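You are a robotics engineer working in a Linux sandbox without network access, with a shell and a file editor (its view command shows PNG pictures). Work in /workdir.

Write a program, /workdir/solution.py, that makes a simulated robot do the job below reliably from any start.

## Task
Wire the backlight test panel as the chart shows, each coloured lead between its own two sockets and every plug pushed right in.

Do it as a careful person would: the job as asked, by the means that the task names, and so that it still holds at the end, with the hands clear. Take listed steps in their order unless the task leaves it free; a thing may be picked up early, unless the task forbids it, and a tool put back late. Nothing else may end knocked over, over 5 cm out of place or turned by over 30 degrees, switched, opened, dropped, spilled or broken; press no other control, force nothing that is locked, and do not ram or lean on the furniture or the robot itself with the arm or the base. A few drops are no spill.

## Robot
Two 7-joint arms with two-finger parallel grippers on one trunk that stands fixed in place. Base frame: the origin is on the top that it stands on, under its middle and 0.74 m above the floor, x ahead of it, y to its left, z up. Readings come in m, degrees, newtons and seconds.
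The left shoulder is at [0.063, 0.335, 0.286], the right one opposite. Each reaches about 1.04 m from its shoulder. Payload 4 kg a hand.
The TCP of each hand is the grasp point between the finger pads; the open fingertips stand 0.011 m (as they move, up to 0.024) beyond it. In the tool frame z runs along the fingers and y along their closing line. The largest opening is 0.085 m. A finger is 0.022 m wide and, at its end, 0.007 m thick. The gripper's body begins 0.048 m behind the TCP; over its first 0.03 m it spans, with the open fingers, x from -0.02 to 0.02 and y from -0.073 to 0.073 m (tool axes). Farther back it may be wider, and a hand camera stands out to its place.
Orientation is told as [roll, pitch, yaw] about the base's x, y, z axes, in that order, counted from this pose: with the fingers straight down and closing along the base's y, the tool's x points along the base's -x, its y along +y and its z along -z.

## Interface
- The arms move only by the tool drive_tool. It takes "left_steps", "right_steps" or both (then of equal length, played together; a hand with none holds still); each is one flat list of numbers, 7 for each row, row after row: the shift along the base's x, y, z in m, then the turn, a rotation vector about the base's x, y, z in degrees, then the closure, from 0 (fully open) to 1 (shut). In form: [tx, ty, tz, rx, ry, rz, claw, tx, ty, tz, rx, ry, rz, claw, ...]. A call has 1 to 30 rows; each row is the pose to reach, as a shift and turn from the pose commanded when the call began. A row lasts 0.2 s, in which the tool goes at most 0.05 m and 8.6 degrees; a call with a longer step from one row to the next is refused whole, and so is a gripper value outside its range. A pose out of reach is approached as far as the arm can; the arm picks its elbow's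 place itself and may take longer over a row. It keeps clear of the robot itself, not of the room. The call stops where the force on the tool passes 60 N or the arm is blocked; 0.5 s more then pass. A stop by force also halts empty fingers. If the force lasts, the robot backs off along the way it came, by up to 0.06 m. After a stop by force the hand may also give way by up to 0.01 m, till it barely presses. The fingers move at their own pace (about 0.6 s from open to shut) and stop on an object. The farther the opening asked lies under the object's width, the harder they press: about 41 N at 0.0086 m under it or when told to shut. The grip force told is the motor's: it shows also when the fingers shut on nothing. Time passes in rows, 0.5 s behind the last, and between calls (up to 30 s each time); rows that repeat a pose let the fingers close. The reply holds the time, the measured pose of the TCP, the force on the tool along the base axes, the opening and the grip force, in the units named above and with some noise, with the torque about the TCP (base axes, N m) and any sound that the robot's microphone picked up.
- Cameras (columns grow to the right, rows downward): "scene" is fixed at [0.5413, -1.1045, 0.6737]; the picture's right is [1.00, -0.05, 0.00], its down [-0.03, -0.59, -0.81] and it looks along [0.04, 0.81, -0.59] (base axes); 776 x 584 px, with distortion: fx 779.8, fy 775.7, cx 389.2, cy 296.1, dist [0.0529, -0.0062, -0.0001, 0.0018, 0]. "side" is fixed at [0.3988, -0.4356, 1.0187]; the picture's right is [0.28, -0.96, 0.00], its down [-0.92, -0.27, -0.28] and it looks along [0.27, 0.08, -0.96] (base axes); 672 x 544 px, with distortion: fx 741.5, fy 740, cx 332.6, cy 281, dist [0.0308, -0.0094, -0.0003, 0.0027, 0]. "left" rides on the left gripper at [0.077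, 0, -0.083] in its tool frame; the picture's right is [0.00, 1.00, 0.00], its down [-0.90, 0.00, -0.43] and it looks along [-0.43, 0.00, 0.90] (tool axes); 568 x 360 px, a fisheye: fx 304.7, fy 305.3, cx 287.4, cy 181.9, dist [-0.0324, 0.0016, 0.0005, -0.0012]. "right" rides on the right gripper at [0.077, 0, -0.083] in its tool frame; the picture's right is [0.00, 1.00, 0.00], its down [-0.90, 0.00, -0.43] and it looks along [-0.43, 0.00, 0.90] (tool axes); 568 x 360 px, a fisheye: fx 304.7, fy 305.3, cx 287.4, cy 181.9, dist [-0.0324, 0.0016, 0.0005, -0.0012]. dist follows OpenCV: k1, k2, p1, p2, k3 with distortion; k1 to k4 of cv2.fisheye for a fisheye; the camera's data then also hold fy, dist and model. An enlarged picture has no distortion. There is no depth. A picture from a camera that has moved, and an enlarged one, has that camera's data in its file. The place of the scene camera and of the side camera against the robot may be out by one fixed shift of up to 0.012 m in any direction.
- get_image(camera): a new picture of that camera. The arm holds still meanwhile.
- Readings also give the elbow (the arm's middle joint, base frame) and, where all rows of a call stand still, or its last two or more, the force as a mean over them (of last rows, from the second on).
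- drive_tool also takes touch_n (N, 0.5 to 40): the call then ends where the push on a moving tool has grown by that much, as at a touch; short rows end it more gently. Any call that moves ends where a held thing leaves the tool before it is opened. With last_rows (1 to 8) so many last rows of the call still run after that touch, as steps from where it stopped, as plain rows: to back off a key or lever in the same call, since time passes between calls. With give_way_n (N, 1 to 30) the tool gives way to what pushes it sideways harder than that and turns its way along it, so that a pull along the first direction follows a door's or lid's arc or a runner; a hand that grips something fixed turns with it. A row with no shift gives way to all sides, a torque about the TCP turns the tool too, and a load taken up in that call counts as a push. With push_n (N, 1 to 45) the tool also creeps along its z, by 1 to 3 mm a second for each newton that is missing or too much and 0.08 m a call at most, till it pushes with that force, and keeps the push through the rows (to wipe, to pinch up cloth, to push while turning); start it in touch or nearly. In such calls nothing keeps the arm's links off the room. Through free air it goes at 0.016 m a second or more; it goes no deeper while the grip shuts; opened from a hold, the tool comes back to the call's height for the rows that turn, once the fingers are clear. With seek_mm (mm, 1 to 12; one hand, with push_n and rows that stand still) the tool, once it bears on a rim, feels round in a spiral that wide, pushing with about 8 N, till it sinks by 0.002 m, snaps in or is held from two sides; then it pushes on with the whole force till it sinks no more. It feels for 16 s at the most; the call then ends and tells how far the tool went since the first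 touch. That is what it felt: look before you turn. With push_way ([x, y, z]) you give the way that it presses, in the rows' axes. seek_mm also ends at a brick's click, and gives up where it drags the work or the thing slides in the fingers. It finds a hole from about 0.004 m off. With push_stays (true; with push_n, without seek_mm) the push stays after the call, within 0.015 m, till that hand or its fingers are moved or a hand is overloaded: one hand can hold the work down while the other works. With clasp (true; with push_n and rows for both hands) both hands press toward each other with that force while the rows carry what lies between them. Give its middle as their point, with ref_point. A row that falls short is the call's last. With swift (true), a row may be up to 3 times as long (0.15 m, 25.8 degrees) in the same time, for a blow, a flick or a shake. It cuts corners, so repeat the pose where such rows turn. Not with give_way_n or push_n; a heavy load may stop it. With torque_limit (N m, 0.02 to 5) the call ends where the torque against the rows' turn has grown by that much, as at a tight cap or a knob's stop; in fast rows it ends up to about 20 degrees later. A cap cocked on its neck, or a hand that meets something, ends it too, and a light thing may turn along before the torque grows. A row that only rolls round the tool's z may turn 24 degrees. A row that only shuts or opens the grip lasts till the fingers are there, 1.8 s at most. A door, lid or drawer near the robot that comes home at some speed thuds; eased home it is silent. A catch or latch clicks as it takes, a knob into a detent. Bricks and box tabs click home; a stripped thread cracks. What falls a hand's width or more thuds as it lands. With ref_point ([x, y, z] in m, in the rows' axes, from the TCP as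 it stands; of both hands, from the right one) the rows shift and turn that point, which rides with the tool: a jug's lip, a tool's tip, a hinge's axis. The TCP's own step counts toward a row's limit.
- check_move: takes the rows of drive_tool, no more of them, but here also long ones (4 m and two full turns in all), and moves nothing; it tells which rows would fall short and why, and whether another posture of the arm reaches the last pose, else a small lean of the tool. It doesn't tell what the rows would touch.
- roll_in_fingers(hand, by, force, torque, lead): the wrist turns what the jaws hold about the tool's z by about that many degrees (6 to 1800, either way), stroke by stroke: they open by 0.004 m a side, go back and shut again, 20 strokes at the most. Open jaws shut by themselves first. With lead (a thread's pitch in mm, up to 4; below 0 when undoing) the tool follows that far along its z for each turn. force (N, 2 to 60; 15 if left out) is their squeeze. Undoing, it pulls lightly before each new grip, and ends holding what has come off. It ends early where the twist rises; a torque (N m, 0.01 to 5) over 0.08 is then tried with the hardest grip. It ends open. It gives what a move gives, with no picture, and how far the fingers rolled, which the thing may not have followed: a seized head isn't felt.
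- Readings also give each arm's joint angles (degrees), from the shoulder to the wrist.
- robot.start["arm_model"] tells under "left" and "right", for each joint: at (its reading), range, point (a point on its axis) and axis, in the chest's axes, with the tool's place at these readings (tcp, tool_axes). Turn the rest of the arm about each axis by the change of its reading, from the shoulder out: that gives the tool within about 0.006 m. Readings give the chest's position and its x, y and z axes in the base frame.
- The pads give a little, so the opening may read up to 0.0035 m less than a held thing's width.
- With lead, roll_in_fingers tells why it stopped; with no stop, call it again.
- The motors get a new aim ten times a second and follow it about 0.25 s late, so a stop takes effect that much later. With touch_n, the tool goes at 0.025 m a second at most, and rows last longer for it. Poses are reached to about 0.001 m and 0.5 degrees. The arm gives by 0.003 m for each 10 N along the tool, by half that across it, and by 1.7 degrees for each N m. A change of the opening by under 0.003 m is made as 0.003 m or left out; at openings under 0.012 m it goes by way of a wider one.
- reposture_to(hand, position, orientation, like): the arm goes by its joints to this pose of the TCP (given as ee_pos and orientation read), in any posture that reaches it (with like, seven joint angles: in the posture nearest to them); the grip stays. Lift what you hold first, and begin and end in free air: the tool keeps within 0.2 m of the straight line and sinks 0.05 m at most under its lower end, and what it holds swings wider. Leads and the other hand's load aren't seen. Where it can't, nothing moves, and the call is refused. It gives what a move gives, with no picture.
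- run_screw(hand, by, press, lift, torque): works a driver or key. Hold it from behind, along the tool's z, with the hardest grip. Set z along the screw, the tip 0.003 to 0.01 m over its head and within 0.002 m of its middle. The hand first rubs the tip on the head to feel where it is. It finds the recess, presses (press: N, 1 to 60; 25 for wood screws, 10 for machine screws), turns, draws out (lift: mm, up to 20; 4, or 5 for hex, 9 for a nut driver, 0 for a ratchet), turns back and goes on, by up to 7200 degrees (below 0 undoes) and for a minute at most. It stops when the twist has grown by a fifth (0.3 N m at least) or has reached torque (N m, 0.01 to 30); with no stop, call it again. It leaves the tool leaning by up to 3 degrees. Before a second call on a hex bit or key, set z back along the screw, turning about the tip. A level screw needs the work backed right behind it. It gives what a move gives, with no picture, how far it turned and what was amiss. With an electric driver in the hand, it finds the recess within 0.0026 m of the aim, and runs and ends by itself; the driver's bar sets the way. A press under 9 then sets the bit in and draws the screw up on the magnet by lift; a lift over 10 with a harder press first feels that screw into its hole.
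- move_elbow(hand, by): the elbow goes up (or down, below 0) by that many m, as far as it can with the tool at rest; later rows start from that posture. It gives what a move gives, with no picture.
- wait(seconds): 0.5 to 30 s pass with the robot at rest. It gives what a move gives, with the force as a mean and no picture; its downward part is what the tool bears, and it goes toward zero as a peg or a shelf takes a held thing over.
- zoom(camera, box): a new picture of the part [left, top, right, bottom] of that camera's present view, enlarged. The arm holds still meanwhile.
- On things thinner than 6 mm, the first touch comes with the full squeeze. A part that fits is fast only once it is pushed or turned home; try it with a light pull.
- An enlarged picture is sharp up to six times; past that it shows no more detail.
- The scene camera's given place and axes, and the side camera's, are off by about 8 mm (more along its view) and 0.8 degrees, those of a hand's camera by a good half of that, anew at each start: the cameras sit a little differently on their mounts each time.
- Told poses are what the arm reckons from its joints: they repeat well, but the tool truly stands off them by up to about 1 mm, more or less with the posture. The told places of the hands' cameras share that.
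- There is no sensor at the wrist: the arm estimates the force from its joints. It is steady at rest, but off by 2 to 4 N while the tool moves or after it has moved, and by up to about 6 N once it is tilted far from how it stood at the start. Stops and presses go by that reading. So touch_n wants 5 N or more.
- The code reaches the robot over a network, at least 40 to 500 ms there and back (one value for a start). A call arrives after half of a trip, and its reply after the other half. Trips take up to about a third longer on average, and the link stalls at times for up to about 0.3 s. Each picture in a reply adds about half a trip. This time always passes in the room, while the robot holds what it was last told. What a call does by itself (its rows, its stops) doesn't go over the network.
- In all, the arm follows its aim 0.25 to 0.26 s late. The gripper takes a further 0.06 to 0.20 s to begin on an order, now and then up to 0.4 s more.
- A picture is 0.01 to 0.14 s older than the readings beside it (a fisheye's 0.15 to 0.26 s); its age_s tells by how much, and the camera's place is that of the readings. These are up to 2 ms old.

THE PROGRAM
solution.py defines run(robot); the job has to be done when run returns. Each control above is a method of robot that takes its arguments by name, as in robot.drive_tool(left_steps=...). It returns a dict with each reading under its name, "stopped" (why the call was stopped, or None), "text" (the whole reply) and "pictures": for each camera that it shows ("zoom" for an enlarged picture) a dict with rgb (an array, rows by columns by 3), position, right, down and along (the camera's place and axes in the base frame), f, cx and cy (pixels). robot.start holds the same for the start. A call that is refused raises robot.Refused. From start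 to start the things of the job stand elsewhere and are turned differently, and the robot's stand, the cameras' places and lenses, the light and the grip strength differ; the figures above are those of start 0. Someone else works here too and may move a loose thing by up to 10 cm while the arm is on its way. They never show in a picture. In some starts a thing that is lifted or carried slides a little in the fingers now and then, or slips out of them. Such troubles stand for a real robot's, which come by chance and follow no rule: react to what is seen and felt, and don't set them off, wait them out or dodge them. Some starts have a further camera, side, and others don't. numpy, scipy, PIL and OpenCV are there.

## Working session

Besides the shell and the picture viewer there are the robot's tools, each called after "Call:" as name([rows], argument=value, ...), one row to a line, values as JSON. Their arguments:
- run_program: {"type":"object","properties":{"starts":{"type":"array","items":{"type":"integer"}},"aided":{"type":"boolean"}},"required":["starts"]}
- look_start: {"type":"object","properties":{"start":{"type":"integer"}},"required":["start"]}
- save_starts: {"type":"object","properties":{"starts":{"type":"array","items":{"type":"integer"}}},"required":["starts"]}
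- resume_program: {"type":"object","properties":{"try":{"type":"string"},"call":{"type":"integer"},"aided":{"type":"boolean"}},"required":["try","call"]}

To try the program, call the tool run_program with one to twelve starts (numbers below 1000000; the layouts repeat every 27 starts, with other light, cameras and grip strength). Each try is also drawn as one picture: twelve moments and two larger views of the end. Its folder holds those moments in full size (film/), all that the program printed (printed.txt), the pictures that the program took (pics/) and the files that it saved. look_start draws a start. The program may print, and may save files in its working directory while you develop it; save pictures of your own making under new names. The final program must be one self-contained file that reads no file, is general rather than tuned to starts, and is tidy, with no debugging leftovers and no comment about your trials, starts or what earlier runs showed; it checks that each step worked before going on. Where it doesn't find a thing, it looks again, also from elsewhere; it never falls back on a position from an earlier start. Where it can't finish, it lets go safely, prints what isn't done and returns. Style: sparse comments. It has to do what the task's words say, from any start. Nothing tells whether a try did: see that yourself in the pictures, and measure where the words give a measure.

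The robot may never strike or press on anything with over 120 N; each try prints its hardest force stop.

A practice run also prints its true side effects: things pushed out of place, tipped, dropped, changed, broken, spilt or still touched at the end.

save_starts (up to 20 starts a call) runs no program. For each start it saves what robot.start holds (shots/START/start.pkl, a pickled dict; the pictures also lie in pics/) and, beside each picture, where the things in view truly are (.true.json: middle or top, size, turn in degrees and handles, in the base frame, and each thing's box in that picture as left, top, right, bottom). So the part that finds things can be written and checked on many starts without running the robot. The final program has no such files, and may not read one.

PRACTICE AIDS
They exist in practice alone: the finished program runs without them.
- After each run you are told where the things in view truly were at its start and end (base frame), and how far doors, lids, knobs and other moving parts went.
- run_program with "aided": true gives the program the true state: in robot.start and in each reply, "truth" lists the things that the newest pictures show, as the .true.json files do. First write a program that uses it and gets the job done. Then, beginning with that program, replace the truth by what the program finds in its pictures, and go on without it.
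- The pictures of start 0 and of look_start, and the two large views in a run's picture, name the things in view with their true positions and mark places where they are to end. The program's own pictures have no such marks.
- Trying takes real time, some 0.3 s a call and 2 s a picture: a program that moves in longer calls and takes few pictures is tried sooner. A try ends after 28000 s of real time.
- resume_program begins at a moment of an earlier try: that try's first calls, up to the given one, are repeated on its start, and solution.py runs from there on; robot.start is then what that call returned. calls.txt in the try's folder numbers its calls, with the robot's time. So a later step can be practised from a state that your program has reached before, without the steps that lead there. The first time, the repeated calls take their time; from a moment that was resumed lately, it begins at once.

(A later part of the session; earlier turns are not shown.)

```bash
cd /workdir && sed -n 1,520p src.py
```

```text
"""Wires the backlight test panel as its chart shows.

The right hand's camera is calibrated on the sockets, reads the chart and finds the plugs.
Each plug is gripped at a slant where it lies, turned upright and pushed in from the front.
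"""
import itertools
from contextlib import contextmanager, suppress

import cv2
import numpy as np
from scipy import ndimage
from scipy.optimize import least_squares
from scipy.spatial.transform import Rotation

X, Y, UP = np.eye(3)
FINGERS_DOWN = np.diag([-1.0, 1.0, -1.0])
FULL_OPENING = 0.085
FINGER_TIP, OPEN_FINGER_TIP, FINGER_HALF = 0.024, 0.011, 0.011
WRIST_BACK, WRIST_REACH, FULL_STRETCH = 0.31, (0.26, 0.715), 0.731
ARM_GIVE, MOST_GIVE, CLASP = 0.0007, 0.02, 18

# Panel frame: origin on the table under the middle of the socket row, x along it, y to the back.
MODULE_X = (-0.15, -0.05, 0.05, 0.15)
MODULE_RGB = np.array([(65, 65, 67), (144, 143, 141), (244, 235, 201), (70, 115, 167)], float)
SOCKET_X = [middle + side for middle in MODULE_X for side in (-0.022, 0.022)]
SOCKET_NAMES = [f"{name} {pole}" for name in ("SUPPLY", "BALLAST", "METER", "STRIP") for pole in "+-"]
PANEL_TOP, COLLAR = 0.042, 0.0078
RED_DIGITS = [(-0.173, 0.062, PANEL_TOP), (-0.155, 0.062, PANEL_TOP)]
RED_MARKS = [(x, 0, PANEL_TOP) for x in SOCKET_X[::2]] + RED_DIGITS
BOARD = ((-0.205, -0.032, 0.0), (0.205, 0.092, 0.016))
BOARD_SHADOW = ((-0.227, -0.041, 0.0), (0.227, 0.092, 0.016))
FRONT_FOOT = np.array([0.185, -0.012, 0.0])
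REAR_FEET = [(-0.185, 0.072, 0.0), (0.185, 0.072, 0.0)]
MODULES = ((-0.194, -0.022, 0.0), (0.194, 0.082, PANEL_TOP))
FITTINGS = ((-0.14, 0.045, 0.0), (-0.015, 0.075, 0.06))
BEHIND = ((-0.33, 0.11, 0.0), (0.33, 0.4, 0.27))
# Ways to bear on an end with one pad: its yaw, tilt and lean, and the place of its front corner.
# The pad slopes under the board's lower edge, since friction alone would not lift the panel.
END_HOLDS = [(28, 24, -2, 0.216, -0.036), (5, 23, 61, 0.205, -0.022), (1, 21, 63, 0.205, -0.026)]

# Plug frame: origin where the pin leaves the body, z along the pin.
PIN, BODY, BOOT, BODY_HALF = 0.0165, 0.030, 0.0105, 0.006
GRIP_BACK = 0.0265
LEAD_SPAN = 0.24

HUES = {"red": (-18, 14, 0.45), "yellow": (40, 64, 0.5),
        "green": (105, 160, 0.33), "blue": (219, 240, 0.42)}


class Setback(Exception):
    """A step did not work; the job may go on after a new look."""


class OutOfReach(Setback):
    """The arm does not get to a pose."""


# ---------------------------------------------------------------- geometry

def unit(v):
    return np.asarray(v, float) / np.linalg.norm(v)


def turn(axis, degrees):
    return Rotation.from_rotvec(np.asarray(axis) * degrees, degrees=True).as_matrix()


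def axes(z, x):
    """Rotation whose z is as given and whose x is as near as can be to the given one."""
    z = unit(z)
    x = unit(x - (x @ z) * z)
    return np.column_stack([x, np.cross(z, x), z])


def lattice(low, high, step):
    ticks = [np.linspace(a, b, int(np.ceil((b - a) / step - 1e-6)) + 1) for a, b in zip(low, high)]
    return np.stack(np.meshgrid(*ticks, indexing="ij"), -1)


def gap_to_box(points, box):
    return np.maximum(np.subtract(box[0], points), np.subtract(points, box[1])).max(-1)


class Pose:
    def __init__(self, p=(0, 0, 0), R=np.eye(3)):
        self.p, self.R = np.array(p, float), R
        self.x, self.y, self.z = R.T

    def __matmul__(self, other):
        return Pose(self(other.p), self.R @ other.R)

    def __call__(self, points):
        return np.asarray(points) @ self.R.T + self.p

    def local(self, points):
        return (np.asarray(points) - self.p) @ self.R

    def inverse(self):
        return Pose(-self.p @ self.R, self.R.T)

    def shifted(self, by):
        return Pose(self.p + by, self.R)

    def nudged(self, six):
        return self @ Pose(six[:3], cv2.Rodrigues(np.array(six[3:6], float))[0])


def flat_pose(x, y, degrees):
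    return Pose((x, y, 0), turn(UP, degrees))


def heading(pose):
    return np.degrees(np.arctan2(pose.x[1], pose.x[0]))


def middle_of(plug):
    return plug((0, 0, -BODY / 2))


def steps(start, goal, shift, degrees, long_way=False):
    """Poses along a straight line; the tool swings the shortest way and rolls either way round."""
    normal = np.cross(start.z, goal.z) + 1e-12
    swing = np.degrees(np.arctan2(np.linalg.norm(normal), start.z @ goal.z))
    rest = (turn(unit(normal), swing) @ start.R).T @ goal.R
    roll = np.degrees(np.arctan2(rest[1, 0], rest[0, 0]))
    if long_way:
        roll -= np.copysign(360, roll)
    count = max(np.linalg.norm(goal.p - start.p) / shift, np.hypot(swing, roll) / degrees, 1)
    return [Pose(start.p + t * (goal.p - start.p),
                 turn(unit(normal), t * swing) @ start.R @ turn(UP, t * roll))
            for t in np.linspace(0, 1, int(np.ceil(count)) + 1)[1:]]


def grip_pose(slant, depth):
    """The tool in the plug's frame: slant to the pin, lowest finger corner depth past its axis."""
    R = axes(turn(Y, -slant) @ UP, -UP)
    return Pose((-depth, 0, -GRIP_BACK) - R @ (FINGER_HALF, 0, FINGER_TIP), R)


USUAL_HOLD = grip_pose(68, 0.0045).inverse()


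def squared(held):
    """A plug's pose in the tool's frame once the pads have centred it and turned it flat."""
    return Pose(held.p * (1, 0, 1), axes(held.z * (1, 0, 1), -UP))


def raised(tool, by):
    return tool.shifted(by * unit(UP - tool.z))


def hand_points(opening):
    """Points that fill the gripper, its camera and the wrist, in the tool's frame."""
    pad = opening / 2
    boxes = [((-0.011, pad, -0.014), (0.011, pad + 0.007, FINGER_TIP), 0.007),
             ((-0.008, pad, -0.018), (0.008, pad + 0.013, 0.014), 0.013),
             ((-0.014, pad, -0.04), (0.014, pad + 0.032, -0.02), 0.016),
             ((-0.02, 0, -0.09), (0.02, 0.068, -0.055), 0.024),
             ((-0.056, 0, -0.125), (0.1, 0.016, -0.086), 0.02),
             ((-0.04, 0, -0.18), (0.085, 0.045, -0.125), 0.03)]
    half = np.vstack([lattice(*box).reshape(-1, 3) for box in boxes])
    return np.vstack([half, half * (1, -1, 1)])


# ---------------------------------------------------------------- pictures

class View:
    def __init__(self, picture, mount_error=np.zeros(6), white=np.ones(3)):
        self.data, self.white = picture, white
        self.rgb = np.asarray(picture["rgb"], np.float32)
        told_axes = np.column_stack([picture[key] for key in ("right", "down", "along")])
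        self.told = Pose(picture["position"], Rotation.from_matrix(told_axes).as_matrix())
        self.pose = self.told.nudged(mount_error)
        self.f = picture["f"]
        self.centre = np.array([picture["cx"], picture["cy"]])
        self._masks, self._edges = {}, {}

    def image_of(self, local):
        xy = local[..., :2] / np.maximum(local[..., 2:], 1e-3)
        r = np.linalg.norm(xy, axis=-1, keepdims=True) + 1e-12
        if "dist" in self.data:
            k1, k2 = self.data["dist"][:2]
            t = np.arctan(r) if self.data.get("model") == "fisheye" else np.minimum(r, 1.5)
            xy = xy * t * (1 + k1 * t ** 2 + k2 * t ** 4) / r
        return self.centre + xy * (self.f, self.data.get("fy", self.f))

    def project(self, points):
        return self.image_of(self.pose.local(points))

    def shows(self, point):
        pixel = self.project(point)
        return np.all((pixel > 0) & (pixel < self.rgb.shape[1::-1]))

    def ray(self, pixel):
        return unit(self.pose.R @ np.append((pixel - self.centre) / self.f, 1))

    def at_height(self, pixel, z):
        ray = self.ray(pixel)
        return self.pose.p + ray * (z - self.pose.p[2]) / ray[2]

    def pixel_size(self, point):
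        return self.pose.local(point)[2] / self.f

    def sample(self, points, image=None):
        """The picture's values at a two-dimensional array of points."""
        pixels = self.project(points).astype(np.float32)
        return cv2.remap(self.rgb if image is None else image, pixels, None, cv2.INTER_LINEAR)

    def mask(self, colour):
        if not self._masks:
            smooth = cv2.GaussianBlur(self.rgb / np.float32(255 * self.white), (0, 0), 0.7)
            hue, saturation, value = cv2.split(cv2.cvtColor(smooth, cv2.COLOR_RGB2HSV))
            for name, (low, high, least) in HUES.items():
                found = ((hue - low) % 360 < high - low) & (saturation > least) & (value > 0.13)
                self._masks[name] = cv2.medianBlur(found.astype(np.uint8), 3)
        return self._masks[colour]

    def other_leads(self, colour):
        return cv2.dilate(sum(self.mask(name) for name in HUES if name != colour), np.ones((5, 5)))

    def edge_distance(self, colour, near):
        """Pixels to the colour's outline, negative inside; glints and crossing cords are bridged."""
        if colour not in self._edges:
            size = int(0.007 / self.pixel_size(near)) | 1
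            closed = cv2.morphologyEx(self.mask(colour), cv2.MORPH_CLOSE, np.ones((size, size)))
            mask = self.mask(colour) | (closed & self.other_leads(colour))
            gaps, _ = ndimage.label(1 - mask)
            mask[~np.isin(gaps, gaps[cv2.distanceTransform(1 - mask, cv2.DIST_L2, 3) > size / 6])] = 1
            outside, inside = (cv2.distanceTransform(m, cv2.DIST_L2, 5) for m in (1 - mask, mask))
            signed = np.clip(outside - inside + mask - 0.5, -500, 500)
            self._edges[colour] = cv2.GaussianBlur(signed, (0, 0), 1)
        return self._edges[colour]


def find_panel(view):
    """The likeliest rough pose of the panel in a picture, and how well it matches."""
    step = 0.004
    patch = lattice((-0.192, -0.02, PANEL_TOP), (0.192, 0.08, PANEL_TOP), step)[:, :, 0]
    x, y = patch[..., 0], patch[..., 1]
    looks = np.full(patch.shape, 70, np.float32)
    for middle, rgb in zip(MODULE_X, MODULE_RGB):
        looks[abs(x - middle) < 0.044] = rgb
        looks[np.hypot(x - middle + 0.022, y) < 0.0075] = (200, 60, 55)
        looks[np.hypot(x - middle - 0.022, y) < 0.0075] = 65
    looks[(abs(y - 0.06) < 0.009) & ((x > 0.107) | (abs(x + 0.05) < 0.03))] = 235
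    looks = cv2.GaussianBlur(looks, (0, 0), 0.8)

    def match(about, reach):
        area = about(lattice((-reach, -reach, PANEL_TOP), (reach, reach, PANEL_TOP), step)[:, :, 0])
        seen = view.sample(area)
        scores = cv2.matchTemplate(vivid(seen), vivid(looks), cv2.TM_CCOEFF_NORMED)
        i, j = np.unravel_index(scores.argmax(), scores.shape)
        return scores[i, j], Pose(area[i, j] - about.R @ patch[0, 0], about.R)

    def vivid(rgb):
        return rgb - 0.65 * rgb.mean(-1, keepdims=True)

    def best(matches):
        return max(matches, key=lambda found: found[0])

    _, pose = best(match(flat_pose(0.55, -0.25, angle), 0.6) for angle in range(-180, 1, 8))
    return best(match(flat_pose(*pose.p[:2], heading(pose) + more), 0.24) for more in range(-6, 7))


def find_socket(view, panel, index, reach):
    """The middle of an empty socket, by its silver ring, within reach of where it should be."""
    step, half = 0.00025, 20
    spot = np.array([SOCKET_X[index], 0, PANEL_TOP])
    radius = step * np.hypot(*np.mgrid[-half:half + 1, -half:half + 1])
    looks = np.where(abs(radius - 0.0027) < 0.0004, 200, 60).astype(np.float32)
    looks = cv2.GaussianBlur(looks, (0, 0), max(0.8 * view.pixel_size(panel(spot)) / step, 1))
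    margin = np.array([1, 1, 0]) * (reach + half * step)
    area = panel(lattice(spot - margin, spot + margin, step)[:, :, 0])
    seen = cv2.GaussianBlur(view.sample(area)[..., 1], (0, 0), 0.7)
    scores = cv2.matchTemplate(seen, looks, cv2.TM_CCOEFF_NORMED)
    i, j = np.unravel_index(scores.argmax(), scores.shape)
    return area[i + half, j + half] if scores[i, j] > 0.68 else None


def find_collar(view, panel, index, reach):
    """The middle of a socket with a plug in it, by the bright rim that shows round the plug."""
    rays = np.array([turn(UP, side + angle) @ -Y
                     for side in (-90, 0, 90) for angle in range(-24, 25, 4)])
    spot = np.array([SOCKET_X[index], 0, PANEL_TOP])
    margin = (reach, reach, 0)
    places = lattice(spot - margin, spot + margin, 0.0002).reshape(-1, 1, 3)
    band = max(0.0008, 2 * view.pixel_size(panel(spot)))
    rim, inner = (view.sample(panel(places + r * rays))[..., 1] for r in (COLLAR, COLLAR - band))
    hidden = view.sample(panel(places + COLLAR * rays), view.other_leads("red")) > 0
    scores = np.where(hidden, 0.1, np.clip(np.log((rim + 10) / (inner + 10)), -0.5, 0.5)).mean(1)
    scores -= 0.1 * np.sum((places[:, 0] - spot) ** 2, axis=1) / reach ** 2
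    if scores.max() < 0.23:
        return None
    best = places[scores.argmax(), 0]
    good = places[scores > scores.max() - 0.03, 0]
    return panel(good[np.linalg.norm(good - best, axis=1) < 0.0015].mean(0))


def socket_sightings(views, panel, reach, filled=()):
    found = [(view, k, (find_collar if k in filled else find_socket)(view, panel, k, reach))
             for view in views for k in range(8) if view.shows(panel((SOCKET_X[k], 0, PANEL_TOP)))]
    return [sighting for sighting in found if sighting[2] is not None]


def fit_panel(panel, sightings):
    """The panel's pose by its sockets, or None unless four of them agree."""
    if len(sightings) < 4:
        return None
    spots = np.array([(SOCKET_X[k], 0, PANEL_TOP) for _, k, _ in sightings])
    seen = np.array([point for _, _, point in sightings])

    def moved(v):
        return panel @ flat_pose(v[0] / 1000, v[1] / 1000, v[2])

    def misfit(v):
        return np.append(1000 * (moved(v)(spots) - seen), v * (0.02, 0.02, 0.1))

    pose = moved(least_squares(misfit, np.zeros(3), loss="soft_l1", f_scale=0.5).x)
    agree = np.linalg.norm(pose(spots) - seen, axis=1) < 0.002
    return pose if len(set(spots[agree, 0])) >= 4 else None


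def calibrate(panel, sightings):
    """The hand camera's error on its mount, the panel's pose, and the misfit left in mm."""
    pixels = [view.project(point) for view, _, point in sightings]

    def unpack(v):
        return v[:6] / 1000, panel @ flat_pose(v[6] / 1000, v[7] / 1000, v[8])

    def misfit(v):
        error, pose = unpack(v)
        out = [v[:6] * np.repeat([0.05, 0.03], 3)]
        for (view, k, point), pixel in zip(sightings, pixels):
            local = view.told.nudged(error).local(pose((SOCKET_X[k], 0, PANEL_TOP)))
            out.append((view.image_of(local) - pixel) * view.pixel_size(point) * 1000)
        return np.concatenate(out)

    fit = least_squares(misfit, np.zeros(9), loss="soft_l1", f_scale=0.4)
    return (*unpack(fit.x), np.percentile(abs(fit.fun), 75))


def thick_parts(view, colour, near, radius):
    """The two end pixels of each patch of the colour that a disc of this radius fits into."""
    cores = view.edge_distance(colour, near) < -radius / view.pixel_size(near)
    labels, count = ndimage.label(cores, np.ones((3, 3)))
    for label in range(1, count + 1):
        pixels = np.argwhere(labels == label)[:, ::-1]
        if len(pixels) > 3:
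            middle = pixels.mean(0)
            way = np.linalg.eigh(np.cov(pixels.T))[1][:, 1]
            along = (pixels - middle) @ way
            yield np.array([middle + along.min() * way, middle + along.max() * way])


def read_chart(view, near):
    """The colour that the chart shows at each socket, or None."""
    size = view.pixel_size(near)
    dots = [(ends.mean(0), colour) for colour in HUES
            for ends in thick_parts(view, colour, near, 0.0038)
            if np.linalg.norm(ends[1] - ends[0]) * size < 0.016]
    dots.sort(key=lambda dot: dot[0][0])
    for (first, _), (last, _) in itertools.combinations(dots, 2):
        across = unit(last - first)[::-1] * (1, -1)
        row = [dot for dot in dots if abs((dot[0] - first) @ across) * size < 0.004]
        if sorted(colour for _, colour in row) != sorted(2 * list(HUES)):
            continue
        pixels = np.array([pixel for pixel, _ in row])
        gaps = np.linalg.norm(np.diff(pixels, axis=0), axis=1)
        if gaps.max() > 2 * gaps.min():
            continue
        between = ((pixels[0::2] + pixels[1::2]) / 2).astype(int)
        boxes = cv2.blur(view.rgb, (5, 5))[between[:, 1], between[:, 0]] / view.white
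        boxes *= MODULE_RGB.mean() / boxes.mean()
        order = min(itertools.permutations(range(4)),
                    key=lambda picks: np.linalg.norm(boxes[list(picks)] - MODULE_RGB))
        return [row[2 * box + side][1] for box in order for side in (0, 1)]
    return None


def plug_shape():
    """Surface points of the plug's two convex parts: the rounded body and the boot."""
    rounding = 0.0017
    ball = np.array([unit(v) for v in itertools.product((-1, 0, 1), repeat=3) if any(v)])
    flat = BODY_HALF - rounding
    corners = itertools.product((-flat, flat), (-flat, flat), (-rounding, rounding - BODY))
    ring = np.array([turn(UP, angle) @ X for angle in range(0, 360, 20)])
    return (np.vstack([corner + rounding * ball for corner in corners]),
            np.vstack([0.004 * ring - BODY * UP, 0.0024 * ring - (BODY + BOOT) * UP]))


PLUG_SHAPE = plug_shape()


def plug_outline(view, plug):
    """Evenly spread points of the plug, in its frame, that lie on its outline in the view."""
    size = view.pixel_size(plug.p)
    rims, hulls = [], []
    for part in PLUG_SHAPE:
        pixels = view.project(plug(part)).astype(np.float32)
        loop = cv2.convexHull(pixels, returnPoints=False).ravel()
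        hulls.append(pixels[loop])
        loop = np.append(loop, loop[0])
        run = np.append(0, np.linalg.norm(np.diff(pixels[loop], axis=0), axis=1).cumsum())
        ticks = np.arange(0, run[-1], 0.001 / size)
        rims.append(np.column_stack([np.interp(ticks, run, c) for c in part[loop].T]))
    return np.array([point for rim, other in zip(rims, hulls[::-1])
                     for point, pixel in zip(rim, view.project(plug(rim)))
                     if point[2] > 0.0005 - BODY - BOOT
                     and cv2.pointPolygonTest(other, tuple(pixel), False) < 0])


def fit_plug(views, colour, guess, slack, trusted=None):
    """Fits the plug's outline to the views. Slack is in mm and degrees, along and about its axes.

    Gives the pose and the share of the outline that the pictures bear out.
    """
    scale = np.multiply(slack, np.repeat([0.001, np.pi / 180], 3))
    to_middle = Pose(-UP * BODY / 2)

    def posed(v):
        return (guess @ to_middle).nudged(v * scale) @ to_middle.inverse()

    def off_edge(v):
        plug = posed(v)
        return np.concatenate([
            1000 * view.pixel_size(guess.p) * ndimage.map_coordinates(
                view.edge_distance(colour, guess.p), view.project(plug(rim)).T[::-1],
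                output=float, order=1, mode="nearest")
            for view, rim in zip(views, rims)])

    def in_sight(v, off):
        crossed = [view.sample(posed(v)(rim)[None], view.other_leads(colour))[0]
                   for view, rim in zip(views, rims)]
        return (np.concatenate(crossed) == 0) | (off < 0.5)

    v = np.zeros(6)
    for softness in (4, 2, 1, 0.5, 0.3):
        rims = [plug_outline(view, posed(v)) for view in views]
        if trusted:
            rims = [rim[trusted(rim)] for rim in rims]
        if min(map(len, rims)) < 5:
            return guess, 0.0
        for _ in range(4):
            off = off_edge(v)
            slopes = np.column_stack([(off_edge(v + 0.01 * e) - off) / 0.01 for e in np.eye(6)])
            weighted = slopes.T * in_sight(v, off) / (1 + (off / softness) ** 2)
            change = np.linalg.solve(weighted @ slopes + 0.3 * np.eye(6), weighted @ off + 0.3 * v)
            v -= change / max(1, abs(change).max())
    off = off_edge(v)
    on_edge = abs(off) < 0.45 + 700 * views[0].pixel_size(guess.p)
    return posed(v), on_edge.mean() / max(0.7, np.mean(on_edge | in_sight(v, off)))


def plug_along(middle, way):
    return Pose(middle + unit(way) * BODY / 2, axes(way, UP + 1e-3 * X))


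def clear_of_pads(rim):
    return (abs(rim[:, 1]) < 0.005) | (rim[:, 2] < 0.003 - BODY)


def clear_of_collar(rim):
    return rim[:, 2] < -0.008


def best_fit(views, colour, guesses, slack, trusted=None):
    fits = [fit_plug(views, colour, guess, slack, trusted) for guess in guesses]
    return max(fits, key=lambda fit: fit[1], default=(None, 0))


def spot_plugs(views, colour, near):
    """Rough poses of what may be plugs of a colour lying on the table, and how well each fits."""
    fits = []
    for view in views:
        for ends in thick_parts(view, colour, near, 0.0042):
            a, b = (view.at_height(pixel, BODY_HALF) for pixel in ends)
            if np.linalg.norm(b - a) < 0.05:
                guesses = [plug_along((a + b) / 2, way) for way in (b - a, a - b)]
                fits.append(best_fit([view], colour, guesses, (4, 6, 6, 20, 10, 20)))
    plugs = []
    for plug, share in sorted(fits, key=lambda fit: -fit[1]):
        if all(np.linalg.norm(middle_of(plug) - middle_of(other)) > 0.011 for other, _ in plugs):
            plugs.append((plug, share))
    return plugs


def standing_plug(view, colour, socket, facing):
    """The pose of the plug that stands in a socket, or None."""
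    guesses = [Pose(socket + above * UP, axes(-UP, turn(UP, twist) @ facing))
               for above in (0, 0.005, 0.011) for twist in (0, -30, 30)]
    plug, share = best_fit([view], colour, guesses, (0.1, 0.05, 5, 0.5, 0.2, 15),
                           clear_of_collar if colour == "red" else None)
    return plug if share > 0.6 and plug.p[2] - socket[2] < PIN - 0.002 else None


def crossing(views, pixels):
    """The point nearest to the rays through the pixels, and how far it misses them."""
    rays = [view.ray(pixel) for view, pixel in zip(views, pixels)]
    across = [np.eye(3) - np.outer(ray, ray) for ray in rays]
    point = np.linalg.solve(sum(across), sum(a @ view.pose.p for a, view in zip(across, views)))
    return point, np.linalg.norm(across[0] @ (point - views[0].pose.p))


def locate_plug(views, colour, near):
    """The full pose of the plug that two views show nearest to a place, or None."""
    found = []
    parts = [list(thick_parts(view, colour, near, 0.0045)) for view in views]
    for first, second in itertools.product(*parts):
        middle, miss = crossing(views, [first.mean(0), second.mean(0)])
        if miss > 0.005 or not -0.02 < middle[2] < 0.12:
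            continue
        guesses = []
        for ends in (second, second[::-1]):
            a, b = (crossing(views, pair)[0] for pair in zip(first, ends))
            guesses += [plug_along(middle, way) @ Pose(R=turn(UP, roll))
                        for way in (b - a, a - b) for roll in (-20, 20)]
        plug, share = best_fit(views, colour, guesses, (6, 6, 6, 20, 20, 30))
        if share > 0.62:
            found.append(plug)
    return min(found, key=lambda plug: np.linalg.norm(middle_of(plug) - near), default=None)
```

```bash
cd /workdir && sed -n 520,960p solution.py
```

```text
    return min(found, key=lambda plug: np.linalg.norm(middle_of(plug) - near), default=None)


def clutter_near(views, colour, plug):
    """Points round a plug that may be taken up by cords or other plugs."""
    middle = middle_of(plug)
    low = np.maximum(middle - (0.036, 0.036, 0.015), (-np.inf, -np.inf, 0.001))
    points = lattice(low, middle + (0.036, 0.036, 0.02), 0.0015)
    points = points.reshape(len(points), -1, 3)
    seen = {name: np.array([view.sample(points, view.mask(name)) > 0 for view in views])
            for name in HUES}
    taken = seen[colour].all(0) & (np.linalg.norm(plug.local(points)[..., :2], axis=-1) > 0.013)
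    for name in set(HUES) - {colour}:
        taken |= seen[name].any(0) & (seen[name] | seen[colour]).all(0)
    return points[taken]


# ---------------------------------------------------------------- arms

class Arm:
    """One arm. Rows count from the pose last commanded, so that pose is kept as the aim."""

    def __init__(self, robot, hand):
        self.robot, self.hand, self.reply = robot, hand, robot.start
        self.aim = self.measured()
        self.closure, self.heard, self.still = 0.0, "", True
        chest = Pose(robot.start["chest position"], np.transpose(robot.start["chest axes"]))
        self.shoulder = chest(robot.start["arm_model"][hand]["point"][1])

    def reading(self, name):
        return np.array(self.reply[f"{self.hand}_{name}"])

    def measured(self):
        turned = Rotation.from_euler("xyz", self.reading("orientation"), degrees=True)
        return Pose(self.reading("ee_pos"), turned.as_matrix() @ FINGERS_DOWN)

    def stretch(self, pose):
        return np.linalg.norm(pose(-UP * WRIST_BACK) - self.shoulder)

    def spans(self, pose):
        return WRIST_REACH[0] < self.stretch(pose) < WRIST_REACH[1]

    def rows(self, poses):
        flat, last = [], np.zeros(3)
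        for pose in poses:
            turned = Rotation.from_matrix(pose.R @ self.aim.R.T).as_rotvec(degrees=True)
            if np.linalg.norm(turned - last) > 180:
                turned -= 360 * unit(turned + 1e-9)
            flat += [*(pose.p - self.aim.p), *turned, self.closure]
            last = turned
        return {f"{self.hand}_steps": [float(value) for value in flat]}

    def play(self, poses, **options):
        """Runs the poses as rows; tells whether all of them ran."""
        for first in range(0, len(poses), 18):
            part = poses[first:first + 18]
            if not self.note(self.robot.drive_tool(**self.rows(part), **options), part[-1]):
                return False
        return True

    def note(self, reply, goal):
        self.reply, self.still = reply, False
        self.heard += str(reply.get("heard", ""))
        arrived = not reply["stopped"] and "out of reach" not in reply["text"]
        self.aim = goal if arrived else self.measured()
        return arrived

    def route(self, goals):
        """For each leg, whether to roll the long way round; None if the arm can't get there."""
        legs = list(zip([self.aim] + goals, goals))
        turning = [np.trace(a.R.T @ b.R) < 2.95 for a, b in legs]
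        choices = itertools.product(*[(False, True) if turns else (False,) for turns in turning])
        for ways in sorted(choices, key=lambda ways: ways[::-1]):
            poses = [pose for leg, way in zip(legs, ways) for pose in steps(*leg, 0.5, 35, way)]
            try:
                if "would fall short" not in self.robot.check_move(**self.rows(poses))["text"]:
                    return ways
            except self.robot.Refused:
                pass
        return None

    def line(self, goal, step=0.03, long_way=False, **options):
        return self.play(steps(self.aim, goal, step, 7.5, long_way) + [goal], **options)

    def move(self, goal, step=0.04, then=(), **options):
        """Goes to the goal through free air, in a posture from which the later poses are reached."""
        for _ in range(3):
            ways = self.route([goal, *then])
            if ways is None:
                break
            if self.line(goal, step, ways[0], **options):
                return
            if self.reply["stopped"]:
                raise Setback(f"a move ended early: {self.reply['stopped']}")
        raise OutOfReach("the arm does not reach there")

    def unwind(self, like):
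        """Takes a posture like the given one again, if the arm has wound itself far from it."""
        if abs(self.reading("joint angles") - like).max() > 70:
            turned = Rotation.from_matrix(self.aim.R @ FINGERS_DOWN).as_euler("xyz", degrees=True)
            with suppress(self.robot.Refused):
                self.note(self.robot.reposture_to(hand=self.hand, position=self.aim.p.tolist(),
                                                  orientation=turned.tolist(), like=like), self.aim)

    def steady(self):
        """A picture is older than its readings, so the arm stands a moment before one is taken."""
        if not self.still:
            self.robot.wait(seconds=0.5)
            self.still = True

    def set_opening(self, opening):
        """The fingers go to this opening with the next move."""
        self.closure = 1 - opening / FULL_OPENING

    def grip(self, opening):
        self.set_opening(opening)
        self.play([self.aim] * 3)

    def holds_plug(self):
        return self.closure == 1 and 0.009 < self.reading("opening") < 0.0185


# ---------------------------------------------------------------- the job

class Job:
    def __init__(self, robot):
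        self.robot = robot
        self.arm, self.helper = Arm(robot, "right"), Arm(robot, "left")
        self.lens = View(robot.start["pictures"]["right"])
        self.mount = self.arm.aim.inverse() @ self.lens.told
        self.mount_error, self.white = np.zeros(6), np.ones(3)
        self.panel = self.place = self.wiring = self.cords = self.held = self.posture = None
        self.seated, self.doubtful, self.confirmed = set(), set(), set()
        self.failures, self.redone, self.untangled = [], [], set()
        self.freeing = self.setbacks = 0

    def socket(self, index, above=0.0, before=0.0):
        return self.panel((SOCKET_X[index], -before, PANEL_TOP + above))

    def open_sockets(self, colour=None):
        return [k for k in range(8)
                if k not in self.seated and (colour is None or self.wiring[k] == colour)]

    # ---- looking

    def viewpoint(self, eye, target, spin=0):
        """The tool's pose that puts its camera at the eye, as steep as the field of view allows."""
        down = turn(UP, spin) @ -self.panel.y

        def camera(along):
            return Pose(eye, axes(along, np.cross(down, along)))

        straight = camera(target - eye)
        steep = straight.R.T @ (0.2 * down - UP)
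        aside = np.clip(steep / steep[2], (-0.3, 0, 1), (0.3, 0.3, 1))
        return camera(straight.R @ aside) @ self.mount.inverse()

    def zoom(self, target, half):
        local = (self.arm.aim @ self.mount).nudged(self.mount_error).local(target)
        pixels = self.lens.image_of(local + half * np.array([X, -X, Y, -Y]))
        corners = np.clip([pixels.min(0), pixels.max(0)], 0, self.lens.rgb.shape[1::-1])
        self.arm.steady()
        reply = self.robot.zoom(camera="right", box=[int(round(v)) for v in corners.ravel()])
        return View(reply["pictures"]["zoom"], self.mount_error, self.white)

    def whole_view(self):
        self.arm.steady()
        picture = self.robot.get_image(camera="right")["pictures"]["right"]
        return View(picture, self.mount_error, self.white)

    def look(self, eye, target, half, spin=0):
        self.arm.move(self.viewpoint(eye, target, spin))
        return self.zoom(target, half)

    def panel_candidates(self):
        def ranked(pictures):
            found = [find_panel(View(picture)) for picture in pictures.values()]
            return [pose for score, pose in sorted(found, key=lambda f: -f[0]) if score > 0.68]

        yield from ranked(self.robot.start["pictures"])
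        for bearing in (0, 35, -35):
            place = self.arm.shoulder * (1, 1, 0) + turn(UP, bearing) @ (0.5, 0, 0.42)
            self.arm.move(Pose(place, turn(UP, bearing + 60) @ FINGERS_DOWN))
            for camera in ("right", "scene"):
                yield from ranked(self.robot.get_image(camera=camera)["pictures"])

    def measure_panel(self):
        for self.panel in self.panel_candidates():
            try:
                return self.calibrate_camera()
            except Setback as setback:
                print(f"Looking again: {setback}.")
        raise Setback("the panel was not found")

    def calibrate_camera(self):
        """Looks at the sockets from all round, then from where the hand will be when it plugs."""
        def settle():
            if len(sightings) < 10:
                raise Setback("too few sockets were seen")
            error, panel, misfit = calibrate(self.panel, sightings)
            if misfit > 1.0:
                raise Setback("the views of the sockets disagree")
            self.mount_error, self.panel = error, panel

        sightings, views = [], []
        shifts = lattice((-0.02, -0.02, 0), (0.02, 0.02, 0), 0.02).reshape(-1, 3)
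        for eye, x, spin in (((0.0, -0.18, 0.33), 0.1, -170), ((-0.05, -0.24, 0.24), -0.1, -160),
                             ((0.17, -0.1, 0.29), 0.1, -90), ((-0.12, -0.08, 0.28), -0.1, -20),
                             ((-0.1, -0.1, 0.3), 0.0, 50)):
            views.append(self.look(self.panel(eye), self.panel((x, 0, PANEL_TOP)), 0.115, spin))
            if len(views) == 1:
                self.panel = find_panel(self.whole_view())[1]
            sightings += max((socket_sightings(views[-1:], self.panel @ Pose(shift), 0.016)
                              for shift in shifts), key=len)
        settle()
        table = self.panel(lattice((-0.18, -0.08, 0), (-0.02, -0.045, 0), 0.002)[:, :, 0])
        grey = np.median(views[1].sample(table), axis=(0, 1))
        self.white = grey / grey[1]
        for module in (1, 2):
            target = self.panel((MODULE_X[module], 0, PANEL_TOP))
            self.arm.move(self.upright(USUAL_HOLD, target + 0.04 * UP), 0.03)
            close = socket_sightings([self.zoom(target, 0.04)], self.panel, 0.008)
            if not close:
                raise Setback("the panel has moved")
            sightings += 3 * close
        settle()

    def study_chart(self):
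        readings = []
        for x, before in ((0, 0.1), (0.04, 0.13), (-0.08, 0.12), (0.12, 0.12), (0, 0.17)):
            target = self.panel((x, 0.2, 0.15))
            wiring = read_chart(self.look(self.panel((x, -before, 0.42)), target, 0.27), target)
            if wiring and wiring in readings:
                self.wiring = wiring
                return
            readings.append(wiring)
        raise Setback("the chart could not be read")

    def overlook(self, x=0.0, y=-0.11):
        return self.viewpoint(self.panel((x, y, 0.45)), self.panel((x, y - 0.1, 0)))

    def survey(self, x=0.0, y=-0.11):
        """Looks over the table, and brings the places of the panel and the cords up to date."""
        self.arm.set_opening(FULL_OPENING)
        self.arm.move(self.overlook(x, y))
        self.posture = self.posture or self.arm.reading("joint angles").tolist()
        self.arm.unwind(self.posture)
        views = [self.zoom(self.panel((x + side, y + 0.01, 0)), 0.2) for side in (-0.17, 0.17)]
        panel = fit_panel(self.panel, socket_sightings(views, self.panel, 0.005, self.seated))
        self.panel = panel or self.find_panel_again()
        self.cords = {colour: self.pieces(views, colour) for colour in HUES}
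        return views

    def find_panel_again(self):
        self.arm.move(self.overlook(0, -0.01))
        _, rough = find_panel(self.whole_view())
        if np.linalg.norm(rough.p - self.panel.p) < 0.15:
            views = [self.zoom(rough((x, 0, PANEL_TOP)), 0.12) for x in (-0.1, 0.1)]
            panel = fit_panel(rough, socket_sightings(views, rough, 0.008, self.seated))
            if panel:
                return panel
        raise Setback("the panel's sockets are not in sight")

    def loose_plugs(self, views, colour):
        """The likeliest places of a lead's loose plugs, each with a doubt of 0 or more."""
        eye = views[0].pose.p
        known = [self.socket(k, BODY / 2) for k in self.seated if self.wiring[k] == colour]
        if colour == "red":
            known += list(self.panel(RED_MARKS))
        found = []
        for plug, share in spot_plugs(views, colour, self.panel((0, -0.13, 0))):
            x, y, _ = self.panel.local(middle_of(plug))
            sight = unit(middle_of(plug) - eye)
            doubt = 20 * max(0, 0.65 - share)
            doubt += 1.5 * sum(np.linalg.norm(middle_of(plug) - p) < 0.02 for p in self.failures)
            doubt += 6 * any(np.linalg.norm(np.cross(p - eye, sight)) < 0.011 for p in known)
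            if abs(x) < 0.45 and y < 0.14 and share > 0.25:
                found.append((plug, doubt))
        return sorted(found, key=lambda plug: plug[1])[:len(self.open_sockets(colour))]

    def pieces(self, views, colour):
        """The separate stretches in which a lead shows on the table, as points of the panel's frame."""
        area = lattice((-0.36, -0.32, 0.003), (0.33, 0.06, 0.003), 0.001)[:, :, 0]
        seen = sum(view.sample(self.panel(area), view.mask(colour)) for view in views) > 0
        labels, count = ndimage.label(seen & (gap_to_box(area, BOARD) > -0.003), np.ones((3, 3)))
        stretches = [area[labels == label] for label in range(1, count + 1)]
        return [points for points in stretches if len(points) > 60]

    def look_closely(self, colour, rough):
        """The plug's full pose and the clutter beside it, from two views across its length."""
        target = middle_of(rough)
        across = unit(np.cross(rough.z, UP))
        eyes = [target + 0.29 * unit(UP + lean * turn(UP, bearing) @ X)
                for lean in (0.15, 0.45, 0.7) for bearing in range(0, 360, 20)]
        eyes = [eye for eye in eyes if self.panel.local(eye)[1] < 0.03
                and self.arm.spans(self.viewpoint(eye, target))]
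        if len(eyes) < 2:
            raise Setback(f"a {colour} plug is out of reach")
        views = []
        for side in (across, -across, -1.6 * self.panel.y, 0 * across):
            wanted = target + 0.26 * UP + 0.11 * side
            eye = min(eyes, key=lambda eye: np.linalg.norm(eye - wanted) + sum(
                2 * max(0, 0.16 - np.linalg.norm(eye - view.pose.p)) for view in views))
            views.append(self.look(eye, target + 0.015 * UP, 0.065))
            for earlier in views[:-1]:
                plug = locate_plug([earlier, views[-1]], colour, target)
                if plug is not None and not any(
                        np.linalg.norm(plug.p - self.socket(k)) < 0.008 for k in self.seated):
                    return plug, clutter_near(views, colour, plug)
        raise Setback(f"a {colour} plug is not where it was seen")

    # ---- planning

    def pinned(self, colour):
        """Whether the lead's cord runs under a corner of the panel's board."""
        ends = [piece[gap_to_box(piece, BOARD_SHADOW) < 0] for piece in self.cords[colour]]
        ends = [abs(end[:, 0]).max() for end in ends if len(end)]
        return len(ends) > 1 and max(ends) > FRONT_FOOT[0] - 0.02 and not self.seated

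    def choose(self, views):
        """The next plug and its socket: of a begun lead, else of one on top and near the panel."""
        leads = []
        for colour in HUES:
            found, sockets = self.loose_plugs(views, colour), self.open_sockets(colour)
            pair = [plug for plug, doubt in found if doubt < 3]
            options = [(doubt + self.awkwardness(plug, k, pair), doubt, plug, k)
                       for (plug, doubt), k in itertools.product(found, sockets)]
            if options:
                _, doubt, plug, k = min(options, key=lambda option: option[0])
                covered = len(self.cords[colour]) - 1 if len(sockets) == 2 else -3
                away = -sum(self.panel.local(middle_of(end))[1] for end in pair)
                leads.append((doubt + covered + 2 * away + 2 * (len(sockets) - len(pair)), plug, k))
        if not leads:
            raise Setback("no loose plug is in sight")
        return min(leads, key=lambda lead: lead[0])[1:]

    def awkwardness(self, plug, index, pair):
        """Low where the lead's other plug will be left lying well."""
        here = self.panel.local(middle_of(plug))[:2]
        socket = np.array([SOCKET_X[index], 0])
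        cost = 0.5 * np.linalg.norm(here - socket)
        for other in pair:
            if other is not plug:
                there = self.panel.local(middle_of(other))[:2]
                span = np.linalg.norm(there - socket)
                left_at = socket + (there - socket) * min(1, LEAD_SPAN / span)
                room = gap_to_box(np.append(left_at, BODY_HALF), BOARD)
                mate = next(k for k in self.open_sockets(self.wiring[index]) if k != index)
                crossed = (there[0] - here[0]) * (mate - index) < 0
                cost += 0.4 * crossed + 15 * max(0, 0.05 - room) + 2 * max(0, 0.17 - span)
        return cost

    def room_for(self, points):
        """The least distance from the points to the panel, its plugs and the chart's place."""
        plugs = [((SOCKET_X[k] - half, -half, 0), (SOCKET_X[k] + half, half, top))
                 for k in self.seated for half, top in ((0.011, 0.074), (0.006, 0.088))]
        local = self.panel.local(points)
        return min(gap_to_box(local, box).min() for box in [BOARD, MODULES, FITTINGS, BEHIND] + plugs)

    def grips(self, plug, clutter):
        """Ways to grip a loose plug, as (tool pose, opening), the best first."""
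        level = Pose(plug.p, axes(plug.z, UP - 0.01 * self.panel.y))
        hands = {opening: hand_points(opening) for opening in (0.028, 0.021, 0.017)}
        options = []
        for roll, slant in itertools.product(range(-180, 180, 10), (68, 76, 60, 52, 83)):
            rolled = level @ Pose(R=turn(UP, roll))
            askew = np.arccos(min(1, max(abs(rolled.x @ plug.x), abs(rolled.x @ plug.y))))
            width = 2 * BODY_HALF + 0.0055 * np.sin(askew)
            for depth, opening in itertools.product((0.0045, 0.003, 0.0012, -0.0005), hands):
                tool = rolled @ grip_pose(slant, depth)
                if tool.z[2] > -0.25 or opening < width + 0.003 or not self.arm.spans(tool):
                    continue
                points = tool(hands[opening])
                if points[:, 2].min() < 0.0008:
                    continue
                room = self.room_for(points)
                sweep = ((-0.012, -opening / 2 - 0.008, 0), (0.012, opening / 2 + 0.008, FINGER_TIP))
                near = tool.local(clutter)
                caught = np.sum((gap_to_box(near, sweep) < 0) & (abs(near[:, 1]) > width / 2))
                cost = (abs(slant - 68) / 16 + 2 * askew + abs(tool.y[2]) + 300 * (0.0045 - depth)
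                        + 50 * (0.028 - opening) + 200 * max(0, 0.006 - room) + 0.3 * caught ** 0.5)
                if room > 0.0008:
                    options.append((cost, tool, opening))
        return [option[1:] for option in sorted(options, key=lambda option: option[0])]

    def upright(self, held, place):
        """The tool's pose that stands the held plug's body on the place, the hand to the front."""
        return Pose(place, axes(-UP, -self.panel.y)) @ Pose(held.p, axes(held.z, -UP)).inverse()

    def free_spots(self, colour, anchor, span):
        """Tool poses that lay the held plug on the open table, its cord toward the anchor."""
        others = [piece[::20] for name in set(HUES) - {colour} for piece in self.cords[name]]
        others = self.panel(np.vstack(others + [(0, 0, 0)]))
        options = []
        for place in self.panel(lattice((-0.22, -0.2, 0.01), (0.22, -0.1, 0.01), 0.02).reshape(-1, 3)):
            way = (place - anchor) * (1, 1, 0)
            if np.linalg.norm(way) < 0.05:
                continue
            tool = plug_along(place, way) @ squared(self.held).inverse()
            tool = tool.shifted(max(0, 0.003 - tool(hand_points(0.026))[:, 2].min()) * UP)
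            if self.arm.spans(tool) and self.room_for(tool(hand_points(0.026))) > 0.005:
                crowded = max(0, 0.04 - np.linalg.norm(others - place, axis=1).min())
                cost = 2 * crowded + 3 * max(0, abs(np.linalg.norm(way) - span) - 0.03)
                options.append((cost + 0.1 * np.linalg.norm(tool.p - self.arm.aim.p), tool))
        return [tool for _, tool in sorted(options, key=lambda option: option[0])]

    # ---- handling

    def grasp(self, colour, plug, clutter, later):
        """Grips the plug, in a posture from which the arm reaches the poses later(tool, held)."""
        tried = []
        for tool, opening in self.grips(plug, clutter):
            if len(tried) > 8 or any(np.trace(tool.R.T @ other.R) > 2.985 for other in tried):
                continue
            tried.append(tool)
            held = tool.inverse() @ plug
            self.arm.set_opening(opening)
            with suppress(OutOfReach):
                self.arm.move(raised(tool, 0.11), then=[tool, *later(tool, held)])
                break
        else:
            raise OutOfReach(f"there is no room to grip a {colour} plug")
        self.arm.line(raised(tool, 0.03))
        view = self.zoom(middle_of(plug), 0.035)
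        again, share = fit_plug([view], colour, plug, (1, 1, 1, 3, 3, 5))
        moved = middle_of(again) - middle_of(plug)
        if share < 0.5 or np.linalg.norm(moved) > 0.004:
            raise Setback(f"a {colour} plug has moved")
        self.arm.line(tool.shifted((moved @ tool.y) * tool.y * (1, 1, 0)), 0.008)
        self.arm.grip(0)
        if not self.arm.holds_plug():
            raise Setback(f"the fingers missed a {colour} plug")
        self.held = held

    def pick(self, colour, plug, clutter, index):
        self.grasp(colour, plug, clutter, lambda tool, held: [
            raised(tool, 0.11), self.upright(held, self.socket(index, 0.06, 0.05)),
            self.upright(held, self.socket(index))])
        high = raised(self.arm.aim, 0.11)
        if not self.arm.line(high, 0.015, touch_n=7) or not self.arm.holds_plug():
            raise Setback(f"a {colour} plug did not come up freely")
```

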